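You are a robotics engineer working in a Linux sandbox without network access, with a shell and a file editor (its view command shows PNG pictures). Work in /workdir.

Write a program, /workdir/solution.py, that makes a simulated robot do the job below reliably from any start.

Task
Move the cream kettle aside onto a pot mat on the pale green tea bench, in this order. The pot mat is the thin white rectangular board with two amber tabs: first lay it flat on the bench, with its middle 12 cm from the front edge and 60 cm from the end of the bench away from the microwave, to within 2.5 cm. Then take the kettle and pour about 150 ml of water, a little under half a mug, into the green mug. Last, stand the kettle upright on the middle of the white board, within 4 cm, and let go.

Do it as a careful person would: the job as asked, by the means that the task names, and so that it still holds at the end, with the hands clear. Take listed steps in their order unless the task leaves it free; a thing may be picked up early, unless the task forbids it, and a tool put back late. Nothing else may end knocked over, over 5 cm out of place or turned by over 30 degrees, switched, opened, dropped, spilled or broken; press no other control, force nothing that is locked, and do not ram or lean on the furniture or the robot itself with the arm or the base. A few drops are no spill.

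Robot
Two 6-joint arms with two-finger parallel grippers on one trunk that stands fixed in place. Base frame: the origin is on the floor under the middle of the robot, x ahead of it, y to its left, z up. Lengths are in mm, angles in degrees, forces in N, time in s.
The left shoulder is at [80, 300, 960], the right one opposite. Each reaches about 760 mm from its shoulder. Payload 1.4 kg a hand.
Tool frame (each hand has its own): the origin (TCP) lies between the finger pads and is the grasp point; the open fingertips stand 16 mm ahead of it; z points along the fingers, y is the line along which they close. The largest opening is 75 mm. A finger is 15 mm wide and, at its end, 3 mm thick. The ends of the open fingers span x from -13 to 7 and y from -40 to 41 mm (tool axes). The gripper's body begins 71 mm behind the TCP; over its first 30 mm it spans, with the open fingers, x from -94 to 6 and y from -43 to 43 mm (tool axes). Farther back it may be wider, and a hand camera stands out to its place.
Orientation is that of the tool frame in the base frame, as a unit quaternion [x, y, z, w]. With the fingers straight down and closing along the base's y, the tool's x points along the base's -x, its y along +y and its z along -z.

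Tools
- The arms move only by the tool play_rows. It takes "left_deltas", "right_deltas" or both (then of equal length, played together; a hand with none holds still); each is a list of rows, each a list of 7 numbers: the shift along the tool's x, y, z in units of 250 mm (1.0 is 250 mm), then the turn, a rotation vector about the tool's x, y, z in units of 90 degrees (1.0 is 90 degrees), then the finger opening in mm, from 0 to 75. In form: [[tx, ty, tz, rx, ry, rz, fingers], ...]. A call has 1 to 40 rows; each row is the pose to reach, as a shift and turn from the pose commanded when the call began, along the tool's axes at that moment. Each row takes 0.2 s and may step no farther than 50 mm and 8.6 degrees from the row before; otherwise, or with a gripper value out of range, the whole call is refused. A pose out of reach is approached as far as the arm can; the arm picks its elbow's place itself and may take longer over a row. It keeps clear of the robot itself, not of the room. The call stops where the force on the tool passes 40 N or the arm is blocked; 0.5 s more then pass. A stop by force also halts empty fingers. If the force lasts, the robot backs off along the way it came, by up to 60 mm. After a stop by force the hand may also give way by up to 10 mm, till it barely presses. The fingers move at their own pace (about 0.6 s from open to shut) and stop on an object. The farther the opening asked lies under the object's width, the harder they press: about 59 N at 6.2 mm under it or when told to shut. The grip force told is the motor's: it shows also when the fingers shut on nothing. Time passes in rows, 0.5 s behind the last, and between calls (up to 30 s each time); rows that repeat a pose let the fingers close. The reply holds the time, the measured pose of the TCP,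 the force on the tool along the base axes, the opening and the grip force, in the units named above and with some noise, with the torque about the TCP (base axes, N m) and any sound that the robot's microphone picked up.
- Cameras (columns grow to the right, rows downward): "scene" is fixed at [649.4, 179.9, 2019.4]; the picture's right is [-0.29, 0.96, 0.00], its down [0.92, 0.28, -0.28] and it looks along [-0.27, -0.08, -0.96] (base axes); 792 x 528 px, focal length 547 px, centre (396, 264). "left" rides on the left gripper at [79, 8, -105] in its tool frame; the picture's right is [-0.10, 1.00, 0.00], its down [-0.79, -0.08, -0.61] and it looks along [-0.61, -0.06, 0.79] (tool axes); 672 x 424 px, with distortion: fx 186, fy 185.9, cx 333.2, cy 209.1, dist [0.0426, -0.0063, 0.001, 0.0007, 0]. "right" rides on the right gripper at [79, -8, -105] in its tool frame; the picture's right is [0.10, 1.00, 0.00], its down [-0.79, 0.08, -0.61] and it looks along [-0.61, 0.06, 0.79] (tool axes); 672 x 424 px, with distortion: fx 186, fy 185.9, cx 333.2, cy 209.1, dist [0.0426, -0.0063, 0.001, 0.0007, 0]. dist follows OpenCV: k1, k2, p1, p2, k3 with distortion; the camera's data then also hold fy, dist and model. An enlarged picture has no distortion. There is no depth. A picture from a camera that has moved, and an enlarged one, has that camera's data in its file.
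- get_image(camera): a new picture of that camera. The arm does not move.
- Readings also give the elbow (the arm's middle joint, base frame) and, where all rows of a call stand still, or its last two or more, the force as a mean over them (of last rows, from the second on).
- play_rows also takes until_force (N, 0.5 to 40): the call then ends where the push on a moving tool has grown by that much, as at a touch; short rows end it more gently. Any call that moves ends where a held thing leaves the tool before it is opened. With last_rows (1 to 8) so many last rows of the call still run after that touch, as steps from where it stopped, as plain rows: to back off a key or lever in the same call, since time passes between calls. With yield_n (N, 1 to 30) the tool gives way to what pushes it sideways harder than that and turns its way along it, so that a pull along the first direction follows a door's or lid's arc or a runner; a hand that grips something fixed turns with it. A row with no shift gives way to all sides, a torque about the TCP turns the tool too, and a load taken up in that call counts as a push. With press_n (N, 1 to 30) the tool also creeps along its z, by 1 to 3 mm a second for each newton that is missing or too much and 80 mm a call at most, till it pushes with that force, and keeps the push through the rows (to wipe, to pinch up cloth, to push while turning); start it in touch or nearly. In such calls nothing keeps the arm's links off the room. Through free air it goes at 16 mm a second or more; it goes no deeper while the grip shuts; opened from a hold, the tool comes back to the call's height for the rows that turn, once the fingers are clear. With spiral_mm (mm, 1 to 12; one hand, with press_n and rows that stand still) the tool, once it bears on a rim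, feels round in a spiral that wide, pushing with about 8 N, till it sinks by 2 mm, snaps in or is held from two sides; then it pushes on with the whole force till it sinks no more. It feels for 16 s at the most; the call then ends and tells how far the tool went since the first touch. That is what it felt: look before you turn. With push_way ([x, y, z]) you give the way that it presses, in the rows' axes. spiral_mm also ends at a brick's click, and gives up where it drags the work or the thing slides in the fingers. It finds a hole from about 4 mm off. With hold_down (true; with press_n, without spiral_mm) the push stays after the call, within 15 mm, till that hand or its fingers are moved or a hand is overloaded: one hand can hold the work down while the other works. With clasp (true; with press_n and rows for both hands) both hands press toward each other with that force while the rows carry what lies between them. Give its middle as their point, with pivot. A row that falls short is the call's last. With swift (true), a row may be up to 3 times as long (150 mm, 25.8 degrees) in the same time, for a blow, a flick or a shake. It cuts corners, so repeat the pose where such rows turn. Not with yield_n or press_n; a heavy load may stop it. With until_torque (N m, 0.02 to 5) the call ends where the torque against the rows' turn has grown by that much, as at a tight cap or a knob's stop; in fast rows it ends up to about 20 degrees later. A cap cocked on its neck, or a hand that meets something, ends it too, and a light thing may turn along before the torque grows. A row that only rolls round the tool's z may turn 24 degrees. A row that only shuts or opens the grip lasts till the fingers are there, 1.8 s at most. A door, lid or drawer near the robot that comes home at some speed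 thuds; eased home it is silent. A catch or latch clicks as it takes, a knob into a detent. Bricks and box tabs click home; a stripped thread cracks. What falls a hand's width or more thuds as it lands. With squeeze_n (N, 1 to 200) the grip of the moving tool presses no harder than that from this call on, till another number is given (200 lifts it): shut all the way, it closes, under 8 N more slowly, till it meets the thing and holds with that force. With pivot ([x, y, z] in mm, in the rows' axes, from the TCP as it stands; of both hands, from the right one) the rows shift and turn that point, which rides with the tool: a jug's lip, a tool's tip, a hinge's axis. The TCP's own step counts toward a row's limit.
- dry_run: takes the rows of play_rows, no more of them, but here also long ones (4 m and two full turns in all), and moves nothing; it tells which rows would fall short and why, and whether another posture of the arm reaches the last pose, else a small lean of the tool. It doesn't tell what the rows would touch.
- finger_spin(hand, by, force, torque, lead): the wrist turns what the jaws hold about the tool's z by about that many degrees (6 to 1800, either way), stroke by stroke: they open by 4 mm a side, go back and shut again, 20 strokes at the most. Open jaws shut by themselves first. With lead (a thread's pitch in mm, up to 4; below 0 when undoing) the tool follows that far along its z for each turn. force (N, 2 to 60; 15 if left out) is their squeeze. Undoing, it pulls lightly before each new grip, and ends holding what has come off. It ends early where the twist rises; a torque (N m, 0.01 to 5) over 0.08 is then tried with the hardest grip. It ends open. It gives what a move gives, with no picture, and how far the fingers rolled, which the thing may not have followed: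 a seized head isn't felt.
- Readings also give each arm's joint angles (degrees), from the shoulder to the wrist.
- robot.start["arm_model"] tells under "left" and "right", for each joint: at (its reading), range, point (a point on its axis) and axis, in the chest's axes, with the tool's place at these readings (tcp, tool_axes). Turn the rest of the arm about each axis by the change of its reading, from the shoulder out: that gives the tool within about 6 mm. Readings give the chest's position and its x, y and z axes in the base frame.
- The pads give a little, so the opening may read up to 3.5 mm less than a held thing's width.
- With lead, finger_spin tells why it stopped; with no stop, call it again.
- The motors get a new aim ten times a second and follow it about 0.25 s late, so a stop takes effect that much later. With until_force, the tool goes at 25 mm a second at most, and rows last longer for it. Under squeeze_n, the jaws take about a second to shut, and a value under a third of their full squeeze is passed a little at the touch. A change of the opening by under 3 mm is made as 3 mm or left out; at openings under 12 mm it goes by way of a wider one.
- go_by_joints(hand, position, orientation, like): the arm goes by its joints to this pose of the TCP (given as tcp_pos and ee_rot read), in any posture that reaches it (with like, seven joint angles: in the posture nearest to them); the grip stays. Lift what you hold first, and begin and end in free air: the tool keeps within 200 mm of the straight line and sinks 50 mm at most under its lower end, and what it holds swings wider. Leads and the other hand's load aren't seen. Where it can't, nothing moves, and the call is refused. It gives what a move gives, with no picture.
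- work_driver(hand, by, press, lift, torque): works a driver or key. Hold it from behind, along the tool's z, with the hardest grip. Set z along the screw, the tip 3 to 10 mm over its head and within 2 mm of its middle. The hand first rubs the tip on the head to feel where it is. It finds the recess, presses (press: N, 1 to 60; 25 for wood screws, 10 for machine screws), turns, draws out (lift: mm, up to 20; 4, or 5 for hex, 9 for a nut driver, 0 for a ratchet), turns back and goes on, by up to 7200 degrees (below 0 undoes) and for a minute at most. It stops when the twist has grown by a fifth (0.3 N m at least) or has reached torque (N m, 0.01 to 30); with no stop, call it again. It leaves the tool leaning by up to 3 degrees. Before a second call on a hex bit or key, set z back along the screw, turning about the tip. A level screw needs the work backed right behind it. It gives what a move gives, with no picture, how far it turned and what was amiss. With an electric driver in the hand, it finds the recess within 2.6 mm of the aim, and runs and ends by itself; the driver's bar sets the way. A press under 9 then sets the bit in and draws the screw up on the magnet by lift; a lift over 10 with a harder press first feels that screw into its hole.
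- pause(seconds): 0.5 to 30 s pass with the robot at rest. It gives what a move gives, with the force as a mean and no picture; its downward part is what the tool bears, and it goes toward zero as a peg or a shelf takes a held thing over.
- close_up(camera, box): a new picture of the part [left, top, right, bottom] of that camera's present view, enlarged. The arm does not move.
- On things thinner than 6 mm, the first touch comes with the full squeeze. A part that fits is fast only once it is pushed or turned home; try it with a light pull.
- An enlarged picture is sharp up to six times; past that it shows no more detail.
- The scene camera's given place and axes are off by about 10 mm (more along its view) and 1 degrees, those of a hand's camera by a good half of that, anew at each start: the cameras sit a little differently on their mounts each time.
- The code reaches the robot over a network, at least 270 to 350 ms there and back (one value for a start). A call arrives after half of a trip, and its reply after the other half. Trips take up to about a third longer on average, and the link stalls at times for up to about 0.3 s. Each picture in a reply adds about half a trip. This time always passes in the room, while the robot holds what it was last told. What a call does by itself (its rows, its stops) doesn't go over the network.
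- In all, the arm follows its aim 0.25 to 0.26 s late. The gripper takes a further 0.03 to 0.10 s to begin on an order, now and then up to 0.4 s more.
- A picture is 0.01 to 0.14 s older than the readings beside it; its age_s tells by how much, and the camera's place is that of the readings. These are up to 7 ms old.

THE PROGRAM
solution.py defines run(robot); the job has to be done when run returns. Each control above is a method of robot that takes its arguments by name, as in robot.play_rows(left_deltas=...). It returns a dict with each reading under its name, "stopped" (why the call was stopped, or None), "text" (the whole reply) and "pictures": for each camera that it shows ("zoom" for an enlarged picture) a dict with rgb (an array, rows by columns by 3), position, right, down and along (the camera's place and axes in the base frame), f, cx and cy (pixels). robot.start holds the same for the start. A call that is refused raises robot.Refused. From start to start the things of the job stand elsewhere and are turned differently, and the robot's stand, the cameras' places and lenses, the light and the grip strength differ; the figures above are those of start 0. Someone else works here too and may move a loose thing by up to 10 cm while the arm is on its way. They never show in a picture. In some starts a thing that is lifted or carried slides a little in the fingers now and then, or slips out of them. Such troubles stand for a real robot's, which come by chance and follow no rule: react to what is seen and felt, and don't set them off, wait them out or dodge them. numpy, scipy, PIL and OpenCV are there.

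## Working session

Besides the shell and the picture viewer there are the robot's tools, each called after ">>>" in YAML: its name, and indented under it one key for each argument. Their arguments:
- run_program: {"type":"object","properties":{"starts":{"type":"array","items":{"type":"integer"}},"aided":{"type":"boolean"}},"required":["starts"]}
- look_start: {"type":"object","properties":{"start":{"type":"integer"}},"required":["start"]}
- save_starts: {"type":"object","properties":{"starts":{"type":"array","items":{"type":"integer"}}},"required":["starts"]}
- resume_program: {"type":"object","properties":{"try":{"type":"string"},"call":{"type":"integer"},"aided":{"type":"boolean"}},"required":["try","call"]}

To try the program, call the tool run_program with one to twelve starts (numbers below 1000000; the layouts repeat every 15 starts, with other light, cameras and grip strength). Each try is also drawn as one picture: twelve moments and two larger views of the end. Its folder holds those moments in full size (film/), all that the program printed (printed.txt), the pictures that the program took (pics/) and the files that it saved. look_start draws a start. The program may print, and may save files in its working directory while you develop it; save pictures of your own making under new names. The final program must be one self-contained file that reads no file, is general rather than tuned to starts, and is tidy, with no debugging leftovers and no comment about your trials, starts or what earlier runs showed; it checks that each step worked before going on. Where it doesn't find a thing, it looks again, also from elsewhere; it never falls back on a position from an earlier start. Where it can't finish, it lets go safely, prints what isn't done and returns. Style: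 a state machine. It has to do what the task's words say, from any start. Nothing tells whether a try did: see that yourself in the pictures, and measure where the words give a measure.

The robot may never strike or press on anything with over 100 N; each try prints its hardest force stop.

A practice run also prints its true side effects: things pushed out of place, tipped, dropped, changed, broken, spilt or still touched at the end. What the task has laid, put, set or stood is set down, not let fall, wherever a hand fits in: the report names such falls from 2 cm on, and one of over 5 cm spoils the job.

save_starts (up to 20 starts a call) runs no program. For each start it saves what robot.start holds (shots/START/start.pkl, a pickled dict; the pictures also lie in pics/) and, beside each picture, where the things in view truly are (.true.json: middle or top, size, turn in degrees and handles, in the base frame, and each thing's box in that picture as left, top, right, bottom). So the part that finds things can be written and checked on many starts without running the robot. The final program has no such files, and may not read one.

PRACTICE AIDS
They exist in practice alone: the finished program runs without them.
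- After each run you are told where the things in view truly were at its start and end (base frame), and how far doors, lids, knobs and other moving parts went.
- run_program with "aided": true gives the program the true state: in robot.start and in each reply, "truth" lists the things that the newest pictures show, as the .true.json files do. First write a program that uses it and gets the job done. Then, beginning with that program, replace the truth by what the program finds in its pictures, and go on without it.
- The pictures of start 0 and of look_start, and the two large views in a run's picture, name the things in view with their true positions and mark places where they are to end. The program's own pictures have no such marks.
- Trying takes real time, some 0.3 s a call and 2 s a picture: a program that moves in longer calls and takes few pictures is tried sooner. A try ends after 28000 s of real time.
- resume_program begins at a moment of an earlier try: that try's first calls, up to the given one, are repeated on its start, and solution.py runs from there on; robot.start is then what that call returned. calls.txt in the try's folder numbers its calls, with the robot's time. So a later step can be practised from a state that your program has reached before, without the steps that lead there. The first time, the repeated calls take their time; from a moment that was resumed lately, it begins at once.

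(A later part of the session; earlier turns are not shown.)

```bash
cd /workdir && cat src/a_geom.py src/b_arm.py
```

```text
from collections import Counter
from copy import copy
from dataclasses import dataclass, replace

import cv2
import numpy as np
from scipy import ndimage
from scipy.optimize import differential_evolution
from scipy.spatial.distance import cdist
from scipy.spatial.transform import Rotation

X, Y, Z = np.eye(3)


class Trouble(Exception):
    """A step that cannot be finished."""


class Lost(Trouble):
    """The kettle has left the fingers."""


def vec(*values):
    return np.array(values, float)


def norm(v):
    return float(np.linalg.norm(v))


def turn(axis, degrees):
    return cv2.Rodrigues(np.asarray(axis, float) * np.radians(degrees))[0]


def rotvec(R):
    return np.degrees(cv2.Rodrigues(R)[0].ravel())


def from_rotvec(degrees):
    return turn(degrees, 1.0)


def heading(degrees):
    return vec(np.cos(np.radians(degrees)), np.sin(np.radians(degrees)), 0)


def tool_axes(azimuth, pitch, roll=0.0):
    """Fingers toward the azimuth and pitched down; level, the camera is below them."""
    return turn(Z, azimuth) @ turn(Y, pitch + 90) @ turn(Z, roll)


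def yaw(R):
    return np.degrees(np.arctan2(R[1, 0] - R[0, 1], R[0, 0] + R[1, 1]))


def tilt(R):
    return np.degrees(np.arccos(np.clip(R[2, 2], -1, 1)))


def upright(place, degrees=0.0):
    return np.array(place, float), turn(Z, degrees)


def join(a, b):
    """Pose b, given in the frame of pose a. A pose is a place and a matrix of axes."""
    return a[0] + a[1] @ b[0], a[1] @ b[1]


def undo(a):
    return -a[1].T @ a[0], a[1].T


def moved(a, shift):
    return a[0] + shift, a[1]


def apart(a, b):
    """The distance and the angle between two poses."""
    return norm(b[0] - a[0]), norm(rotvec(b[1] @ a[1].T))


def between(a, b, share):
    """The pose at that share of the way from pose a to pose b."""
    return a[0] + (b[0] - a[0]) * share, from_rotvec(rotvec(b[1] @ a[1].T) * share) @ a[1]


def fill_in(poses, step, angle):
    """The way along the poses after the first, in even steps of at most that size."""
    way = []
    for a, b in zip(poses, poses[1:]):
        count = int(np.ceil(max(*np.divide(apart(a, b), (step, angle)), 1)))
        way += [between(a, b, i / count) for i in range(1, count + 1)]
    return way
class Arm:
    """One arm. Its joints are soft, so each aim is led by what load and friction take."""

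    STIFFNESS = np.radians([80, 80, 80, 10, 10, 10])   # N m a degree
    FRICTION = vec(0.3, 0.7, 0.7, 0.7, 0.6, 0.5)       # degrees that a joint trails
    USED = [0, 1, 3, 4, 5, 6]                          # the readings that belong to real joints
    HAND = vec([0, 0, -25], [-55, 0, -100], [55, 0, -105])

    def __init__(self, robot, side):
        self.robot, self.side, self.reply = robot, side, robot.start
        model, chest = robot.start["arm_model"][side], vec(*robot.start["chest position"])
        self.zero = np.array(model["at"])[self.USED]
        self.limits = np.array(model["range"])[self.USED] + [1.0, -1.0]
        self.limits[2, 0] = 18
        self.points = np.array(model["point"])[self.USED] + chest
        self.axes = np.array([np.array(model["axis"][i]) / norm(model["axis"][i]) for i in self.USED])
        self.tool = np.array(model["tcp"]) + chest, Rotation.from_matrix(np.array(model["tool_axes"]).T).as_matrix()
        self.opening = 75.0
        self.weight, self.load_at = 0.0, np.zeros(3)
        self.start_afresh()

    def start_afresh(self):
        """Take the measured pose as the commanded one, as the robot does after a stop."""
        self.command = self.pose()
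        self.aim = self.pose()
        self.q = self.joints()
        self.drag, self.trim = np.zeros(6), np.zeros(6)

    def read(self, name):
        return np.array(self.reply[f"{self.side}_{name}"], float)

    def pose(self):
        return self.read("tcp_pos"), Rotation.from_quat(self.read("ee_rot")).as_matrix()

    def joints(self):
        return self.read("joint angles")[self.USED]

    def chain(self, q):
        """The tool's pose, and a point on each joint's axis with that axis."""
        R, t, points, axes = np.eye(3), np.zeros(3), [], []
        for point, axis, angle in zip(self.points, self.axes, q - self.zero):
            points.append(R @ point + t)
            axes.append(R @ axis)
            R = R @ turn(axis, angle)
            t = points[-1] - R @ point
        return (R @ self.tool[0] + t, R @ self.tool[1]), np.array(points), np.array(axes)

    def balls(self, q):
        """The middles of balls of 50 mm radius that fill the arm and its hand."""
        (p, R), points, _ = self.chain(q)
        return np.vstack([np.linspace(points[1], points[2], 4), np.linspace(points[2], points[3], 4), points[4:], p + self.HAND @ R.T])

    def solve(self, pose, q):
        """Joint angles near q for the pose, and by how much they miss it."""
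        for _ in range(40):
            (p, R), points, axes = self.chain(q)
            miss = np.r_[pose[0] - p, 200 * np.radians(rotvec(pose[1] @ R.T))]
            if norm(miss) < 0.05:
                break
            J = np.c_[np.cross(axes, p - points), 200 * axes]
            change = np.degrees(np.linalg.solve(J @ J.T + 25 * np.eye(6), J @ miss))
            q = np.clip(q + change * min(1, 15 / np.abs(change).max()), *self.limits.T)
        return q, norm(miss)

    def sag(self, q, weight):
        """How far each joint gives under the load."""
        (p, R), points, axes = self.chain(q)
        return np.cross(axes, p + R @ self.load_at - points)[:, 2] * -weight / 1000 / self.STIFFNESS

    def lead(self, q, weight):
        return norm(self.chain(q - self.sag(q, weight))[0][0] - self.chain(q)[0][0])

    def solve_way(self, poses):
        q, way = self.q, []
        for pose in poses:
            q, miss = self.solve(pose, q)
            if miss > 8:
                raise Trouble(f"the {self.side} arm does not reach {np.round(pose[0])}")
            way.append(q)
        return way

    def go(self, *poses, step=25, angle=5, **options):
        """Move along straight lines through the poses."""
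        return self.follow(self.solve_way(fill_in([self.aim, *poses], step, angle)), **options)

    def swing(self, *targets, **options):
        """Move joint by joint through these sets of joint angles."""
        way = [self.q]
        for q in targets:
            way += list(np.linspace(way[-1], q, int(np.ceil(np.abs(q - way[-1]).max() / 6)) + 1)[1:])
        return len(way) == 1 or self.follow(way[1:], **options)

    def follow(self, way, weights=None, opening=None, rest=0, **options):
        """Move through joint angles, one set a row. Tells whether it got to the end."""
        if opening is not None:
            self.opening = float(opening)
        weights = np.full(len(way), self.weight) if weights is None else weights
        aims = [self.command]
        for q, weight in zip(way, weights):
            self.drag = np.clip(self.drag + 3 * (q - self.q), -self.FRICTION, self.FRICTION)
            self.q, self.weight = q, weight
            led = q - self.sag(q, weight) + self.drag + self.trim
            aims.append(self.chain(np.clip(led, *self.limits.T))[0])
        self.aim = self.chain(self.q)[0]
        rows = fill_in(aims, 48, 8.2) + aims[-1:] * rest
        return all(self.play(rows[i:i + 40], **options) for i in range(0, len(rows), 40))

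    def play(self, poses, **options):
        p, R = self.command
        rows = [[*(R.T @ (a - p) / 250), *(rotvec(R.T @ B) / 90), self.opening] for a, B in poses]
        self.reply = self.robot.play_rows(**{f"{self.side}_deltas": np.array(rows).tolist()}, **options)
        self.command = poses[-1]
        if self.reply["stopped"] or "out of reach" in self.reply["text"]:
            self.start_afresh()
            return False
        return True

    def hold(self, rows, **options):
        return self.follow([self.q], rest=rows - 1, **options)

    def settle(self, within=2.5, rounds=3):
        """Work off what the readings still differ from the aim."""
        for _ in range(rounds):
            distance, angle = apart(self.pose(), self.aim)
            if distance < within and angle < 0.4 * within:
                break
            short = self.q - self.joints()
            self.drag = np.clip(self.drag + 2 * short, -self.FRICTION, self.FRICTION)
            self.trim = self.trim + 0.7 * short
            self.hold(1)
```

```bash
cd /workdir && cat src/c_view.py src/d_things.py
```

```text
# Colour contrasts: weights on log red, green and blue that are higher inside an outline.
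ANY = vec(0, 0, 0)
DARK = vec(-1, -1, -1) / 3
GREEN = vec(-0.5, 1, -0.5)
WHITE = -DARK - GREEN
AMBER = vec(0.7, 0, -0.7)
BLUE = vec(-0.8, -0.2, 1)


class Placed:
    """Something whose pose is guessed, to within the doubt (mm along and degrees about x, y, z)."""

    MIDDLE = np.zeros(3)
    LEAST_QUALITY = 0.5

    def __init__(self, pose, doubt):
        self.pose = self.guess = pose
        self.doubt = np.array(doubt, float)

    def local(self, points):
        return (points - self.pose[0]) @ self.pose[1]

    def world(self, points):
        return points @ self.pose[1].T + self.pose[0]

    def strayed(self):
        return np.r_[self.pose[0] - self.guess[0], rotvec(self.pose[1] @ self.guess[1].T)]

    def shift(self, change):
        self.pose = self.pose[0] + change[:3], from_rotvec(change[3:]) @ self.pose[1]


class View(Placed):
    """A picture with its camera, and the solids that may hide things from it."""

    def __init__(self, picture, doubt, screens=()):
        axes = Rotation.from_matrix(np.c_[picture["right"], picture["down"], picture["along"]]).as_matrix()
        super().__init__((np.array(picture["position"], float), axes), np.repeat(doubt, 3))
        self.tone = np.log(picture["rgb"].astype(np.float32) + 15)
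        self.size = np.array(self.tone.shape[1::-1])
        self.focal = vec(picture["f"], picture.get("fy", picture["f"]))
        self.centre = vec(picture["cx"], picture["cy"]) - 0.5
        self.lens = np.array(picture.get("dist", np.zeros(5)), float)
        self.screens, self.soft = list(screens), {}

    def project(self, points):
        p = self.local(points)
        depth = np.maximum(p[..., 2], 1e-3)
        x, y = np.clip(p[..., 0] / depth, -2.2, 2.2), np.clip(p[..., 1] / depth, -2.2, 2.2)
        k1, k2, p1, p2, _ = self.lens
        r2 = np.minimum(x * x + y * y, 5)
        radial = 1 + k1 * r2 + k2 * r2 * r2
        bent = [x * radial + 2 * p1 * x * y + p2 * (r2 + 2 * x * x), y * radial + 2 * p2 * x * y + p1 * (r2 + 2 * y * y)]
        return np.where(p[..., 2:] > 20, np.stack(bent, -1) * self.focal + self.centre, -1e4)

    def inside(self, pixels, border=3):
        return np.all((pixels >= border) & (pixels < self.size - border), axis=-1)

    def slope(self, points):
        """Pixels moved for each mm that the points move along x, y and z."""
        return np.stack([self.project(points + axis) for axis in (X, Y, Z)], -1) - self.project(points)[..., None]

    def hidden(self, points, thing):
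        """Which of the points lie behind a screen or behind the thing itself."""
        hidden = np.zeros(len(points), bool)
        for solid in self.screens + [thing] * isinstance(thing, (Kettle, Mug)):
            starts = solid.local(points)
            rays = solid.local(self.pose[0]) - starts
            length = np.linalg.norm(rays, axis=1, keepdims=True)
            nearest = ((solid.MIDDLE - starts) * rays).sum(axis=1, keepdims=True) / length
            shares = np.clip(nearest + np.arange(-140, 141, 5), 3, length - 20) / length
            hidden |= solid.holds(starts[:, None] + shares[..., None] * rays[:, None]).any(axis=1)
        return hidden

    def trace(self, thing):
        """The part of the thing's outline in sight: points, pixels, outward normals, pixels a mm, contrasts."""
        points, along, outward, contrast = thing.outline(thing.local(self.pose[0]))
        places = thing.world(points)
        pixels, slope = self.project(places), self.slope(places) @ thing.pose[1]
        tangent = np.einsum("nij,nj->ni", slope, along)
        normals = tangent[:, ::-1] * [1, -1] / (np.linalg.norm(tangent, axis=1, keepdims=True) + 1e-9)
        normals *= np.sign(np.einsum("ni,nij,nj->n", normals, slope, outward))[:, None]
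        scale = np.linalg.norm(np.einsum("ni,nij->nj", normals, slope), axis=1)
        seen = self.inside(pixels) & (np.linalg.norm(tangent, axis=1) > 0.25 * scale) & (scale > 0)
        seen[seen] = ~self.hidden(places[seen], thing)
        return points[seen], pixels[seen], normals[seen], scale[seen], contrast[seen]

    def marks(self, thing, reach):
        """Where the picture has an edge within that many mm of each point of the thing's outline."""
        points, pixels, normals, scale, contrast = self.trace(thing)
        if len(points) < 8:
            return None
        pitch = np.maximum(0.5, scale * reach / 16)[:, None]
        offsets = np.arange(-22, 23) * pitch
        across = pixels[:, None] + offsets[..., None] * normals[:, None]
        aside = (normals[:, ::-1] * [1, -1] * np.maximum(1, 0.8 * scale)[:, None])[:, None]
        profile = np.mean([sample(self.tone, across + k * aside) for k in (-1.5, -0.5, 0.5, 1.5)], axis=0)
        rise = edge_height(-4.5 * ndimage.gaussian_filter1d(profile, 1.5, axis=1, order=1), contrast[:, None])
        width = np.maximum(2, scale * reach)[:, None]
        merit = np.sqrt(np.maximum(rise, 0)) * np.maximum(0, 1 - 0.5 * (offsets / width) ** 2)
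        crest = np.c_[np.zeros((len(rise), 1), bool), (rise[:, 1:-1] >= rise[:, :-2]) & (rise[:, 1:-1] > rise[:, 2:])]
        best = np.argmax(merit[:, :-1] * crest, axis=1)
        rows = np.arange(len(best))
        before, top, after = (rise[rows, best + k] for k in (-1, 0, 1))
        found = offsets[rows, best] + pitch[:, 0] * np.clip((before - after) / (2 * (before - 2 * top + after) - 1e-9), -0.5, 0.5)
        trust = np.where(best > 0, top ** 2 / (top ** 2 + 0.07 ** 2), 0)
        return Marks(self, thing, points, pixels + found[:, None] * normals, normals, np.maximum(0.5, 0.6 * scale), trust)

    def softened(self, sigma):
        if sigma not in self.soft:
            self.soft[sigma] = cv2.GaussianBlur(self.tone, (0, 0), sigma)
        return self.soft[sigma]

    def likely_shifts(self, thing, shifts, blur):
        """For each shift of the thing, how well its outline lies on the picture's edges."""
        points, _, normals, scale, contrast = self.trace(thing)
        if len(points) < 8:
            return np.zeros(len(shifts))
        keep = slice(None, None, len(points) // 90 + 1)
        sigma = max(1.0, np.round(2 * blur * np.median(scale)) / 2)
        soft, reach = self.softened(sigma), sigma * normals[keep]
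        pixels = self.project(thing.world(points[keep]) + shifts[:, None])
        across = sample(soft, pixels - reach) - sample(soft, pixels + reach)
        along = sample(soft, pixels - reach[:, ::-1] * [1, -1]) - sample(soft, pixels + reach[:, ::-1] * [1, -1])
        rise = edge_height(across, contrast[keep])
        merit = rise / (np.abs(rise) + 2 * np.abs(edge_height(along, contrast[keep])) + 0.08)
        return (merit * self.inside(pixels)).mean(axis=1) * len(points) / (len(points) + 20)


def sample(image, pixels):
    return cv2.remap(image, pixels.astype(np.float32), None, cv2.INTER_LINEAR, borderMode=cv2.BORDER_REPLICATE)


def edge_height(step, contrast):
    return np.where(contrast.any(axis=-1), (step * contrast).sum(axis=-1), np.linalg.norm(step, axis=-1) / 2)


@dataclass
class Marks:
    """Edge points of a picture that belong to points of a thing."""

    view: View
    thing: Placed
    points: np.ndarray
    pixels: np.ndarray
    normals: np.ndarray
    noise: np.ndarray
    trust: np.ndarray

    def misses(self):
        return ((self.view.project(self.thing.world(self.points)) - self.pixels) * self.normals).sum(axis=1) / self.noise

    def agreement(self):
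        return self.trust / (1 + (self.misses() / 2.5) ** 4)

    def quality(self):
        return self.agreement().sum() / (len(self.points) + 10)


def adjust(all_marks, movers, slack):
    """One least-squares step of the movers toward the marks. Misses far beyond the slack count little."""
    doubts = np.concatenate([mover.doubt for mover in movers])
    matrix = np.eye(len(doubts))
    pull = np.concatenate([mover.strayed() for mover in movers]) / (doubts + 1e-9) * (doubts > 0)
    for marks in all_marks:
        places, misses = marks.thing.world(marks.points), marks.misses()
        slope = np.einsum("ni,nij->nj", marks.normals, marks.view.slope(places)) / marks.noise[:, None]
        J = np.hstack([((mover is marks.thing) - (mover is marks.view))
                       * np.c_[slope, np.radians(np.cross(places - mover.pose[0], slope))] for mover in movers]) * doubts
        weights = 0.3 * marks.trust / (1 + (misses / slack) ** 2) ** 2
        matrix += (J.T * weights) @ J
        pull += (J.T * weights) @ misses
    for mover, change in zip(movers, (-np.linalg.solve(matrix, pull) * doubts).reshape(-1, 6)):
        mover.shift(change)


def snap(view, thing, reaches=(12, 9, 6, 4, 3, 3)):
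    """Draw the thing onto the picture's edges. Gives the last marks."""
    marks = None
    for reach in reaches:
        marks = view.marks(thing, reach)
        if marks is None:
            return None
        for _ in range(2):
            adjust([marks], [thing], slack=reach)
    return marks


def lattice(spread, step):
    """Offsets that fill the spread along x, y and z, at most a step apart."""
    counts = np.ceil(np.maximum(spread, 0) / step).astype(int)
    return np.stack(np.meshgrid(*[step * np.arange(-n, n + 1.0) for n in counts]), -1).reshape(-1, 3)


def find(view, thing, spread, turns=(0,), step=5, tries=5):
    """Seek a copy of the thing within that spread and those turns of its pose. Gives its marks, or None."""
    thing, (place, axes) = copy(thing), thing.pose
    near, leads = lattice(np.minimum(spread, 40), step), []
    for cell in lattice(np.subtract(spread, 40), 80):
        for degrees in turns:
            thing.pose = place + cell, turn(Z, degrees) @ axes
            leads.append(np.c_[place + cell + near, np.full(len(near), degrees), view.likely_shifts(thing, near, 0.7 * step)])
    leads, found = np.vstack(leads), []
    for _ in range(tries):
        lead = leads[leads[:, 4].argmax()].copy()
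        leads[np.linalg.norm(leads[:, :4] - lead[:4], axis=1) < 2.2 * step, 4] = -1
        thing = copy(thing)
        thing.pose = thing.guess = lead[:3], turn(Z, lead[3]) @ axes
        found.append(snap(view, thing))
    best = max(filter(None, found), key=Marks.quality, default=None)
    return best if best and best.quality() > thing.LEAST_QUALITY else None


def fuse(sightings):
    """Move things and cameras till all the sightings, pairs of a thing and marks of it, agree. Gives new marks."""
    all_marks = [replace(marks, thing=thing, trust=marks.agreement()) for thing, marks in sightings if marks]
    movers = list({id(mover): mover for marks in all_marks for mover in (marks.thing, marks.view)}.values())
    for slack in (1e3, 1e3, 1e3, 10):
        adjust(all_marks, movers, slack)
    all_marks = [marks.view.marks(marks.thing, 3) or marks for marks in all_marks]
    for slack in (3, 3):
        adjust(all_marks, movers, slack)
    return all_marks


def find_in_all(views, thing, spread, turns=(0,)):
    """Marks of the thing from each view that shows it. The first find narrows the search."""
    found = []
    for view in views:
        marks = find(view, thing, spread, turns, step=6)
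        if marks:
            found.append(marks)
            thing, spread, turns = marks.thing, np.minimum(spread, 60), (0,) if len(turns) == 1 else (-5, 0, 5)
    return found


def level(thing, height):
    """The same thing standing level at that height, free to slide and turn."""
    return type(thing)(upright((*thing.pose[0][:2], height), yaw(thing.pose[1])), (60, 60, 0, 0, 0, 10))
def strokes(*parts):
    """Join parts of an outline: points, directions along and outward, and the contrast."""
    return [np.vstack([np.broadcast_to(part[i], np.shape(part[0])) for part in parts]) for i in range(4)]


def ring(radius, height, contrast, outward=(1, 0), count=40):
    """A level circle. Outward is given as its parts away from the axis and upward."""
    angles = np.arange(count) * 2 * np.pi / count
    spokes = np.c_[np.cos(angles), np.sin(angles), np.zeros(count)]
    return radius * spokes + height * Z, np.cross(Z, spokes), outward[0] * spokes + outward[1] * Z, contrast


def only(part, keep):
    return [np.broadcast_to(values, part[0].shape)[keep] for values in part]


def line(start, end, outward, contrast, count):
    return np.linspace(start, end, 2 * count + 1)[1::2], (end - start) / norm(end - start), outward, contrast


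def frame(middle, first, second, contrast, spacing):
    """A rectangle with these half sides."""
    return [line(middle + s * a - b, middle + s * a + b, s * a / norm(a), contrast, max(1, int(2 * norm(b) / spacing)))
            for a, b in ((first, second), (second, first)) for s in (-1, 1)]


def flanks(eye, profile, contrast, count):
    """The two sides of a turned body, given as heights and radii, as the eye sees them."""
    heights = np.linspace(profile[0][0], profile[0][-1], 2 * count + 1)[1::2]
    radii = np.interp(heights, *profile)
    taper = np.interp(heights + 0.5, *profile) - np.interp(heights - 0.5, *profile)
    cosine = (radii + taper * (eye[2] - heights)) / norm(eye[:2])
    parts = []
    for side in (-1, 1):
        angles = np.arctan2(eye[1], eye[0]) + side * np.arccos(np.clip(cosine, -1, 1))
        spokes = np.c_[np.cos(angles), np.sin(angles), np.zeros(count)]
        part = radii[:, None] * spokes + heights[:, None] * Z, taper[:, None] * spokes + Z, spokes, contrast
        parts.append(only(part, np.abs(cosine) < 0.9))
    return parts


def within_turned(points, profile):
    return np.hypot(points[..., 0], points[..., 1]) < np.interp(points[..., 2], *profile, left=0, right=0) - 1.5


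class Kettle(Placed):
    """Origin in the middle of its foot, y toward the spout."""

    HEIGHTS = vec(13, 100, 190)
    RADII = vec(79.3, 69.3, 58.9)
    FOOT = vec(78.2, 15.0, 77.8, 0.4)                  # radius and height of its upper and its lower edge
    LID = vec(58.2, 197.7, 58.5, 195.0)                # the same for the lid
    HANDLE = vec([-76, 34.5], [-110, 44.2], [-120.8, 52.7], [-127.2, 67.2], [-121.6, 157.7], [-113.5, 172], [-98.4, 179.8], [-66, 177.2])
    TUBE = vec(10.8)
    GAUGE = vec(77.3, 33.7, 65.8, 143.8, 12.2, 168.2)  # radius and height of its ends, half its width, bearing
    SPOUT = vec(21.4, 55.0, 194.8, 6.1, 74.5, 193.5)
    SWITCH = vec(113.0, 22.0, 14.0, 11.0, 209.5)       # radius and height of its middle, half its sides, bearing
    LIP = vec(0, 78, 194)
    GRIP = vec(0, -125, 116)
    HEAVY = vec(0, 0, 60)
    MIDDLE = vec(0, 0, 100)

    def outline(self, eye):
        lid, shoulder = ring(*self.LID[:2], DARK), ring(*self.LID[2:4], DARK, (1, -1))
        foot, sole = ring(*self.FOOT[:2], DARK, (-1, 1)), ring(*self.FOOT[2:], DARK, (1, -1))
        near, round_ = lid[0][:, :2] @ eye[:2] > 0, lid[0][:, 1] < 40
        from_above = eye[2] > self.LID[1] + 30
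        parts = [*flanks(eye, (self.HEIGHTS, self.RADII), ANY, 18), only(foot, near), only(sole, near),
                 only(lid, round_ & ~near & from_above), only(shoulder, round_ & near)]
        front = heading(self.GAUGE[5])
        if eye @ front > max(90, 0.25 * norm(eye)):
            low, high = self.GAUGE[0] * front + self.GAUGE[1] * Z, self.GAUGE[2] * front + self.GAUGE[3] * Z
            parts += frame((low + high) / 2, (high - low) / 2, self.GAUGE[4] * np.cross(Z, front), DARK, 7)
        if from_above:
            parts += [line(self.SPOUT[:3] * [s, 1, 1], self.SPOUT[3:] * [s, 1, 1], s * X + Y, ANY, 4) for s in (-1, 1)]
            out = heading(self.SWITCH[4])
            parts += frame(self.SWITCH[0] * out + self.SWITCH[1] * Z, self.SWITCH[2] * out, self.SWITCH[3] * np.cross(Z, out), DARK, 6)[1:]
        path = np.c_[np.zeros(len(self.HANDLE)), self.HANDLE]
        for start, end, count in zip(path, path[1:], (5, 3, 3, 12, 2, 2, 4)):
            points, along, _, _ = line(start, end, X, DARK, count)
            sight = np.cross(np.cross(along, eye - points), along)
            distance = np.maximum(np.linalg.norm(sight, axis=1, keepdims=True), self.TUBE + 1)
            sight, sine = sight / distance, self.TUBE / distance
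            aside = np.cross(along, sight) * np.sqrt(1 - sine ** 2)
            parts += [(points + self.TUBE * (s * aside + sine * sight), along, s * aside, DARK) for s in (-1, 1)]
        return strokes(*parts)

    def holds(self, points):
        return within_turned(points, ([0, *self.HEIGHTS, 198], [77, *self.RADII, 60]))


class Mug(Placed):
    """Origin in the middle of its foot."""

    HEIGHTS = vec(8, 50, 92)
    RADII = vec(37.3, 38.0, 39.0)
    LINING = vec(37.6, 95.0)                           # radius and height of the white lining's edge
    RIM = vec(39.0, 94.0)
    SOLE = vec(36.5, 1.9)
    MIDDLE = vec(0, 0, 50)
    BORE, FLOOR = 33.8, 5.5
    LEVELS = np.arange(1, 92, 0.5)
    LEAST_QUALITY = 0.42

    def outline(self, eye):
        rim, sole = ring(*self.RIM, 2 * GREEN, count=32), ring(*self.SOLE, 2 * GREEN, count=32)
        facing = rim[0][:, :2] @ eye[:2] / self.RIM[0] - self.RIM[0]
        return strokes(ring(*self.LINING, -2 * GREEN, count=32), only(rim, facing < 0), only(sole, facing > 40),
                       *flanks(eye, (self.HEIGHTS, self.RADII), 2 * GREEN, 10))

    def holds(self, points):
        return within_turned(points, ([4, 92], [35, 37]))


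class Mat(Placed):
    """Origin in the middle of its underside, y along its length."""

    HALF = vec(75.0, 100.0)
    TAB = vec(61.5, 10.0, 14.5)                        # where the tabs' middles are, and their half sides
    THICK = 4.0
    MIDDLE = vec(0, 0, 2)

    def outline(self, eye):
        top = self.THICK * Z
        tabs = [part for s in (-1, 1) for part in frame(top + s * self.TAB[0] * X, self.TAB[1] * X, self.TAB[2] * Y, AMBER, 5)]
        return strokes(*frame(top, self.HALF[0] * X, self.HALF[1] * Y, WHITE, 8), *tabs)


class Bench(Placed):
    """Origin at the corner of its top between the front edge and the end away from the microwave."""

    SLAB = vec(30.0)

    def outline(self, eye):
        below = -self.SLAB * Z * (eye[0] < 0)
        return strokes(line(below, below + 1000 * Y, -X, 3 * GREEN, 80), line(0 * X, 520 * X, -Y, 3 * GREEN, 60))


class Gripper(Placed):
    """In the tool's frame. Its outline is that of the fingers in their own hand's camera."""

    INNER = vec([-6.3, 14], [-18.5, 0.4], [-44, -38.7])                          # x and z on a finger's inner face
    OUTER = vec([5.6, 2.6, 13], [6.1, 6.8, -12.4], [8.2, 21.3, -52.7], [9.3, 20.6, -66])     # y counted from that face
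    MIDDLE = vec(-40, 0, -100)

    def __init__(self, pose, gap):
        super().__init__(pose, np.zeros(6))
        self.gap = float(gap)

    def outline(self, eye):
        parts = []
        for side in (-1, 1):
            inner = np.insert(self.INNER, 1, 0, axis=1)
            for path, outward in ((inner, -Y - X), (self.OUTER, Y)):
                path = (path + self.gap / 2 * Y) * [1, side, 1]
                parts += [line(a, b, outward * [1, side, 1], DARK, 7) for a, b in zip(path, path[1:])]
        return strokes(*parts)

    def holds(self, points):
        x, y, z = points[..., 0], np.abs(points[..., 1]), points[..., 2]
        root = (20 - z) / 88
        fingers = (root > 0) & (root < 1) & (np.abs(y - self.gap / 2 - 13 * root) < 5 + 13 * root) & (x < 10) & (x > -14 - 65 * root)
        body = (z <= -66) & (z > -115) & (y < 45) & (x < 6) & (x > -96)
        wrist = (z <= -115) & (z > -240) & (np.hypot(x + 44, y) < 36)
        return fingers | body | wrist


def water_line(view, mug):
    """For each height in the mug, how much bluer its far wall is just below it than just above; NaN where out of sight."""
    eye = mug.local(view.pose[0])
    angles = np.arctan2(eye[1], eye[0]) + np.radians(np.linspace(120, 240, 41))
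    wall = Mug.BORE * np.c_[np.cos(angles), np.sin(angles), 0 * angles] + Mug.LEVELS[:, None, None] * Z
    mouth = wall + (eye - wall) * (Mug.LINING[1] - wall[..., 2:]) / (eye[2] - wall[..., 2:])
    pixels = view.project(mug.world(wall))
    seen = (np.hypot(mouth[..., 0], mouth[..., 1]) < Mug.BORE + 0.5) & view.inside(pixels)
    seen[seen] = ~view.hidden(mug.world(wall[seen]), None)
    blue = np.where(seen, sample(view.softened(1.0), pixels) @ BLUE, np.nan)
    below = sum(np.roll(blue, k, axis=0) for k in (1, 2, 3, 4, 5, 6))
    steps = (below - np.roll(below, -7, axis=0)) / 6
    steps[:6] = steps[-6:] = np.nan
    return np.array([np.nanmedian(row) if np.isfinite(row).sum() >= 10 else np.nan for row in steps])
```

```bash
cd /workdir && cat src/e_eyes.py dbg.py build.py dev.py mock.py tmp/t21.py tmp/lay.py
```

```text
class Eyes:
    """The three cameras. Each hand's camera is set right by the look of its own fingers."""

    DOUBT = {"scene": (10, 1), "left": (6, 3), "right": (6, 3)}

    def __init__(self, robot, arms):
        self.robot, self.arms = robot, arms
        self.mounts = {"scene": upright((0, 0, 0))}
        for arm, gripper in zip(arms, self.grippers()):
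            view = View(robot.start["pictures"][arm.side], (5, 0.6))
            for reach in (8, 6, 4, 3, 3):
                marks = view.marks(gripper, reach)
                for _ in range(2):
                    adjust([marks], [view], slack=reach)
            self.mounts[arm.side] = join(undo(view.guess), view.pose)
        self.frames = {"scene": self.view("scene", robot.start["pictures"]["scene"])}

    def grippers(self):
        return [Gripper(arm.pose(), arm.read("finger_gap")) for arm in self.arms]

    def view(self, camera, picture):
        view = View(picture, self.DOUBT[camera], self.grippers())
        view.pose = view.guess = join(view.pose, self.mounts[camera])
        return view

    def learn(self, camera, view):
        """Keep the correction that fitting has made to this view."""
        self.mounts[camera] = join(self.mounts[camera], join(undo(view.guess), view.pose))

    def look(self, camera):
        self.frames[camera] = self.view(camera, self.robot.get_image(camera=camera)["pictures"][camera])
        return self.frames[camera]

    def zoom(self, camera, middles, radius):
        """An enlarged view of balls round these points. The camera has not moved since its last look."""
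        frame = self.frames[camera]
        pixels = frame.project(np.reshape(middles, (-1, 1, 3)) + radius * np.r_[frame.pose[1].T, -frame.pose[1].T]).reshape(-1, 2)
        low, high = np.clip([pixels.min(axis=0), pixels.max(axis=0)], 0, frame.size)
        size = frame.size * np.clip(np.max((high - low) / frame.size), 1 / 6, 1)
        corner = np.clip((low + high - size) / 2, 0, frame.size - size)
        box = np.r_[corner, corner + size].astype(int).tolist()
        return self.view(camera, self.robot.close_up(camera=camera, box=box)["pictures"]["zoom"])


class Load:
    """The kettle in a hand: how it sits there, and how far the hand truly lies off its readings."""

    def __init__(self, arm, seen):
        self.arm, self.seat = arm, join(undo(arm.pose()), seen)
        self.offset, self.skew = np.zeros(3), np.eye(3)
        standing = turn(Z, yaw(seen[1]))
        self.correct((arm.pose()[0] + standing @ seen[1].T @ (seen[0] - arm.pose()[0]), standing))
        arm.load_at = self.seat[0] + self.seat[1] @ Kettle.HEAVY

    def kettle_at(self, tool):
        return join((tool[0] + self.offset, tool[1] @ self.skew), self.seat)

    def tool_for(self, kettle):
        place, axes = join(kettle, undo(self.seat))
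        return place - self.offset, axes @ self.skew.T

    def correct(self, seen):
        place, axes = join(seen, undo(self.seat))
        self.offset, self.skew = place - self.arm.pose()[0], self.arm.pose()[1].T @ axes

    def pose(self):
        return self.kettle_at(self.arm.pose())

    def aim(self):
        return self.kettle_at(self.arm.aim)
# development wrapper: logs each state with the truth beside it
import sys; sys.path.insert(0,'/workdir')
from dev import things,true_mug,true_k,extra,quiet_end
import pickle,time,traceback
np.set_printoptions(precision=1,suppress=True,linewidth=220)
LOG=[]; FINDS=[]
class Spy:
    def __init__(s,r): s.r=r; s.start=r.start; s.Refused=r.Refused; s.truth=r.start.get('truth',[]); s.t=0; s.n=0; s.seen=set()
    def __getattr__(s,name):
        def call(**k):
            r=getattr(s.r,name)(**k); s.n+=1
            if r.get('truth'): s.truth=r['truth']
            s.t=r.get('time_s',s.t)
            e=[l for l in (extra(r) or []) if name=='play_rows' and not l.startswith('stops so far')]
            if e: print('   >>',s.n,s.t,e)
            return r
        return call
_find=find
def find(view,thing,*a,**k):
    q=type(thing).LEAST_QUALITY; thing.LEAST_QUALITY=-1; t=time.process_time()
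    m=_find(view,thing,*a,**k); del thing.LEAST_QUALITY
    if m: del m.thing.LEAST_QUALITY
    ok=m is not None and m.quality()>q
    FINDS.append(f"{type(thing).__name__}@{getattr(view,'tag','')}:"+(f"{m.quality():.2f}/{len(m.points)}" if m else '--')+('' if ok else '!'))
    return m if ok else None
_view=Eyes.view
def view(self,camera,picture):
    v=_view(self,camera,picture); v.tag=f"{camera[0]}{getattr(self.robot,'n',0)}"; return v
Eyes.view=view
_wl=water_line
def water_line(v,m):
    w=_wl(v,m); ok=np.isfinite(w)
    FINDS.append(f"W {Mug.LEVELS[np.nanargmax(w)]}:{np.nanmax(w):.3f} seen {Mug.LEVELS[ok].min()}" if ok.any() else 'W blind'); return w
def facts(j,name):
    T=things({'truth':j.robot.truth}); o=[]
    try:
        if name in('survey','slide_mat','check') and 'place mat blank' in T:
            m=T['place mat blank']; by=T['tea bench']['top'][1]
            o.append(f"mat true {(np.array(m['centre'])-[450,by-150,902])[:2]} yaw {m['yaw']}")
        if name=='survey': o.append(f"est {(j.mat.pose[0]-j.goal)[:2]}")
        if name=='check' and T: K,Rk=true_k({'truth':j.robot.truth}); o.append(f"kettle-mat {K-m['centre']} tilt {tilt(Rk):.1f}")
        if name in('find_mug','aim') and 'mug' in T: o.append(f"mug err {(j.mug-true_mug(T))[:2]}")
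        if name in('find_kettle','approach','grip') and T:
            K,Rk=true_k({'truth':j.robot.truth}); o.append(f"K {K} est-true {j.kettle[0]-K} {rotvec(j.kettle[1]@Rk.T)} tcp-in-K {Rk.T@(j.left.pose()[0]-K)} gap {j.left.read('finger_gap')}")
        if j.load and name!='grip' and T:
            K,Rk=true_k({'truth':j.robot.truth}); P=j.load.pose()
            if name in('aim','pour','lift','line_up'):
                lip=lambda k,m: turn(Z,-j.bearing)@(k[0]+k[1]@Kettle.LIP-m)
                o.append(f"lip true {lip((K,Rk),true_mug(T))} est {lip(P,j.mug+95*Z)} tilt {tilt(Rk):.1f} rot err {Rk.T@rotvec(P[1]@Rk.T)}")
            elif name!='gauge': o.append(f"K {K} tilt {tilt(Rk):.1f} est-true {P[0]-K} {rotvec(P[1]@Rk.T)}")
    except KeyError as e: o.append(f'no {e}')
    if j.load and name not in('aim','gauge'): o.append(f"trk {j.left.pose()[0]-j.left.aim[0]} lead {norm(j.left.pose()[0]-j.left.command[0]):.0f} gap {j.left.read('finger_gap')}")
    if name=='line_up': o.append(f'bearing {j.bearing} view {j.viewpoint}')
    if name=='gauge': o.append(f'level {j.level}')
    if name=='pour': o.append(f'peak {j.peak:.1f}')
    return ' '.join(o)
def wrap(name):
    f=getattr(Job,name)
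    def g(self):
        try: return f(self)
        except Exception as e:
            if not isinstance(e,Trouble): traceback.print_exc(file=sys.stdout)
            raise
        finally:
            print(f"{self.robot.n} {self.robot.t} [{name}]",facts(self,name),*FINDS); FINDS.clear()
    g.__name__=name; setattr(Job,name,g)
for n in STATES: wrap(n)
def run(robot):
    j=Job(Spy(robot)); j.run()
    print('\n'*2+' '*1500)
    print('END',j.robot.t,'level',j.level,'peak',round(j.peak,1),'todo',j.to_do,{k:v for k,v in j.visits.items() if v>1})
import glob,sys,re
src='\n\n\n'.join(open(f).read().strip('\n') for f in sorted(glob.glob('/workdir/src/*.py')))+'\n'
if 'dbg' in sys.argv:
    states=sorted(set(re.findall(r'self\.(\w+)(?![\w(.\[])',' '.join(l for l in open('/workdir/src/f_job.py') if re.match(r'\s*(return|state =) ',l))))&set(re.findall(r'def (\w+)\(self\):',open('/workdir/src/f_job.py').read())))
    src+=f'\nSTATES={states}\n'+open('/workdir/dbg.py').read(); print(states)
open('/workdir/solution.py','w').write(src)
import glob,os
np_print=None
for f in sorted(glob.glob('/workdir/src/[a-y]_*.py')): exec(compile(open(f).read(),f,'exec'))
np.set_printoptions(precision=1,suppress=True,linewidth=200)
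def things(r):
    T={}
    for o in r.get('truth',[]):
        if o['name'] not in T or ('centre' in o and o['centre'][1]>T[o['name']]['centre'][1]): T[o['name']]=o
    return T
def show(a,tag=''):
    p,R=a.pose(); r=a.reply
    extra=[l for l in r['text'].split('\n') if not l.startswith(('left_','right_','chest','time_s','left joints','right joints'))]
    print(f"[{tag}] t={r['time_s']} p={p} err={p-a.aim[0]} dR={rotvec(R@a.aim[1].T)} F={a.read('force')} gap={a.read('finger_gap')} lead={norm(p-a.command[0]):.0f} q={a.joints()} dq={a.joints()-a.q} trim={a.trim} {extra or ''}")
def kt(r):
    T=things(r); k=T.get('kettle')
    if k: print('      kettle',k['centre'],'yaw',k['yaw'],'tilt',k['tilt'],'h',k['handles'][0],'lid',T.get('kettle lid',{}).get('centre'),T.get('kettle lid',{}).get('handles'),T.get('kettle lid',{}).get('axis'))
def true_mug(T):
    m=T['mug']; c=np.array(m['centre'])-19*heading(m['yaw']); c[2]=995; return c
SP=vec(0,78,194)
def true_k(r):
    T=things(r); lid=T['kettle lid']; x=np.array(lid['axis']); x/=norm(x)
    h=np.array(T['kettle']['handles'][0]); d=np.array(lid['handles'][0])-h; d/=norm(d); x-=d*(d@x); x/=norm(x)
    a=np.arctan2(109,138); n=np.cross(x,d); y=d*np.cos(a)-n*np.sin(a); R=np.c_[x,y,np.cross(x,y)]
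    return h-R@vec(0,-125,113),R
import sys
def quiet_end():
    print('\n'*3+' '*1500)
def ticket(name):
    for i in range(1000):
        try: os.mkdir(f'/workdir/tmp/ticket_{name}_{i}'); return i
        except FileExistsError: pass
def extra(r): return [l[:200] for l in r['text'].split('\n') if not l.startswith(('left_','right_','chest','time_s','left joints','right joints'))] or ''
import json
from PIL import Image
def load_pic(path):
    d=json.load(open(path[:-4]+'.json')); d={k:(np.array(v) if isinstance(v,list) else v) for k,v in d.items()}
    d['rgb']=np.array(Image.open(path).convert('RGB')); return d
def draw(view,items,zoom=1,box=None):
    im=np.clip(np.exp(view.tone)-15,0,255).astype(np.uint8); im=np.clip(im*(1.0 if im.mean()>110 else 120/im.mean()),0,255).astype(np.uint8)
    o=np.zeros(2)
    if box is not None:
        box=np.clip(np.array(box).astype(int),0,[*view.size,*view.size]); im=im[box[1]:box[3],box[0]:box[2]]; o=box[:2]
    im=np.ascontiguousarray(cv2.resize(im,None,fx=zoom,fy=zoom,interpolation=cv2.INTER_CUBIC))
    for t in items:
        if t is None: continue
        if isinstance(t,Marks):
            px=view.project(t.thing.world(t.points)); col=[(0,255,0) if a>.5 else (255,0,0) for a in t.agreement()]
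        else: px=view.trace(t)[1]; col=[(255,255,0)]*len(px)
        for p,c in zip(px,col): cv2.circle(im,tuple(np.round(((p-o+.5)*zoom-.5)*8).astype(int)),10,c,-1,cv2.LINE_AA,3)
    return im
def sheet(ims,cols,path,width=1600):
    h=max(i.shape[0] for i in ims); w=max(i.shape[1] for i in ims); rows=-(-len(ims)//cols)
    M=np.zeros((h*rows,w*cols,3),np.uint8)
    for k,i in enumerate(ims): M[k//cols*h:k//cols*h+i.shape[0],k%cols*w:k%cols*w+i.shape[1]]=i
    if M.shape[1]>width: M=cv2.resize(M,None,fx=width/M.shape[1],fy=width/M.shape[1],interpolation=cv2.INTER_AREA)
    Image.fromarray(M).save(path)
import sys,pickle,json,glob,runpy,copy,numpy as np
from scipy.spatial.transform import Rotation as Rot
class Mock:
    class Refused(Exception): pass
    def __init__(s,i):
        s.start=pickle.load(open(f'/workdir/shots/{i}/start.pkl','rb'))
        T=[o for f in sorted(glob.glob(f'/workdir/shots/{i}/pics/*.true.json')) for o in json.load(open(f))['things']]
        s.start['truth']=T; s.r={k:v for k,v in s.start.items() if k!='pictures'}; s.n=0
    def play_rows(s,left_deltas=None,right_deltas=None,**k):
        a=sys._getframe(1).f_locals['self']; rows=np.array(left_deltas or right_deltas); assert len(rows)<=40
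        d=np.diff(np.r_[np.zeros((1,7)),rows],axis=0); assert np.linalg.norm(d[:,:3],axis=1).max()<=.2001
        r=s.r=dict(s.r); r['time_s']=round(r['time_s']+.2*len(rows)+.9,1); r['text']=''; r['stopped']=None
        lead=a.lead(a.q,a.weight)
        if lead>100: print('!! LEAD at call end',round(lead))
        r[a.side+'_tcp_pos']=list(a.aim[0]); r[a.side+'_ee_rot']=list(Rot.from_matrix(a.aim[1]).as_quat()); r[a.side+'_joint angles']=list(np.insert(a.q,2,0))
        r[a.side+'_finger_gap']=max(a.opening,22.8) if a.side=='left' else a.opening
        return r
    def pause(s,seconds): return s.r
    def get_image(s,camera): return {'pictures':{camera:s.start['pictures'][camera]},'truth':s.start['truth'],'text':'','stopped':None}
    def close_up(s,camera,box): return {'pictures':{'zoom':s.start['pictures'][camera]},'truth':s.start['truth'],'text':'','stopped':None}
if __name__=='__main__':
    import io,contextlib
    for i in map(int,sys.argv[2:]):
        m=Mock(i); b=io.StringIO()
        try:
            with contextlib.redirect_stdout(b): runpy.run_path(sys.argv[1])['run'](m)
        finally: print(i,'mock time',m.r['time_s'],[l for l in b.getvalue().split('\n') if l.startswith('!!')])
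import sys; sys.path.insert(0,'/workdir')
from dev import *
from mock import Mock
from tmp.lay import LAY,green
from exp1 import kdist
import time
from multiprocessing import Pool
def one(i):
    m=Mock(i); j=Job(m); by=LAY[i]['tea bench'][0]['top'][1]; out=[]
    j.mug=vec(*green(i)[0],900); j.mat=Mat(upright((450,by-150,900)),np.zeros(6)); j.goal=j.mat.pose[0]
    j.kettle=upright((688,by+18,916)); L=j.left
    j.move((vec(330,260,1080),tool_axes(-10,65)),(vec(420,by,1130),tool_axes(-20,30)),hand_pose(j.kettle,200,25,20),hand_pose(j.kettle),opening=0)
    j.load=Load(L,j.kettle)
    rim=j.mug+ring(39,95,0)[0]
    f0=L.follow
    def follow(way,weights=None,**k):
        ks=[j.load.kettle_at(L.chain(q)[0]) for q in way]
        c=min(kdist(rim,*k).min() for k in ks)
        own=min((kdist(L.balls(q)[:7],*k)).min() for q,k in zip(way,ks))
        low=min((k[0]+ring(78,0,0)[0]@k[1].T)[:,2].min() for k in ks)
        n0=m.r['time_s']; r=f0(way,weights,**k)
        out.append(f"[{len(way)}r {m.r['time_s']-n0:.1f}s mug {c:.0f} own {own:.0f} low {low:.0f} lead {L.lead(L.q,L.weight):.0f} j5 {min(q[4] for q in way):.0f} dq {np.abs(np.diff(way,axis=0)).max() if len(way)>1 else 0:.0f}]")
        return r
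    L.follow=follow
    j.turn_right_arm(AWAY)
    m.start['pictures']['right']['position']=None
    mount=(vec(79,-8,-105),Rotation.from_matrix(np.c_[[.1,1,0],[-.79,.08,-.61],[-.61,.06,.79]]).as_matrix())
    class V: pass
    def look(c): v=V(); v.pose=join(j.right.pose(),mount); return v
    j.eyes.look=look
    try:
        j.lift(); t=time.time(); j.line_up(); t=time.time()-t
        c=join(j.right.pose(),mount)[0]-j.mug-95*Z; x,y,z=turn(Z,-j.bearing)@c
        out.append(f'b {j.bearing} {j.viewpoint.round()} el {np.degrees(np.arctan2(z,np.hypot(x,y))):.0f} off {np.degrees(np.arctan2(x,-y)):.0f} d {norm(c):.0f} t {t:.1f}\n   ')
        K=Kettle(j.at_mug(WAITING),np.zeros(6)); P=j.mug+ring(34,40,0)[0]; cam=c+j.mug+95*Z
        out.append(f'vis {kdist(P[:,None]+(cam-P)[:,None]*np.linspace(0,1,50)[:,None],*K.pose).min():.0f}')
        j.carry_to(j.at_mug(WAITING)); j.pour(); j.peak=88; j.pour()
        j.carry_to(j.hover_pose())
    except Trouble as e: out.append(str(e))
    return f'{i} '+' '.join(out[1:])
for l in Pool(2).map(one,range(15)): print(l)
import json,glob,pickle,numpy as np
LAY={}
for i in range(20):
    T={}
    for f in sorted(glob.glob(f'/workdir/shots/{i}/pics/*.true.json')):
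        for o in json.load(open(f))['things']:
            T.setdefault(o['name'],[])
            if all(o.get('centre')!=p.get('centre') for p in T[o['name']]): T[o['name']].append(o)
    LAY[i]=T
def green(i):
    ms=[m for k,v in LAY[i].items() if 'mug' in k for m in v]
    m=max(ms,key=lambda m:m['centre'][1]); a=np.radians(m['yaw'])
    return np.array(m['centre'][:2])-19*np.array([np.cos(a),np.sin(a)]),m['yaw']
if __name__=='__main__':
    for i in range(20):
        T=LAY[i]; s=pickle.load(open(f'/workdir/shots/{i}/start.pkl','rb')); c=s['pictures']['scene']
        m,yaw=green(i); d=np.array(c['position'])-[*m,995]
        mat=T['place mat blank'][0]
        print(i,'by',T['tea bench'][0]['top'],'mug',m.round(),yaw,'mat',mat['centre'],mat['yaw'],'ket',T['kettle'][0]['centre'],T['kettle'][0]['yaw'],'cam az %.0f off %.0f'%(np.degrees(np.arctan2(d[1],d[0])),np.degrees(np.arctan2(np.hypot(*d[:2]),d[2]))),'f',round(c['f']))
```

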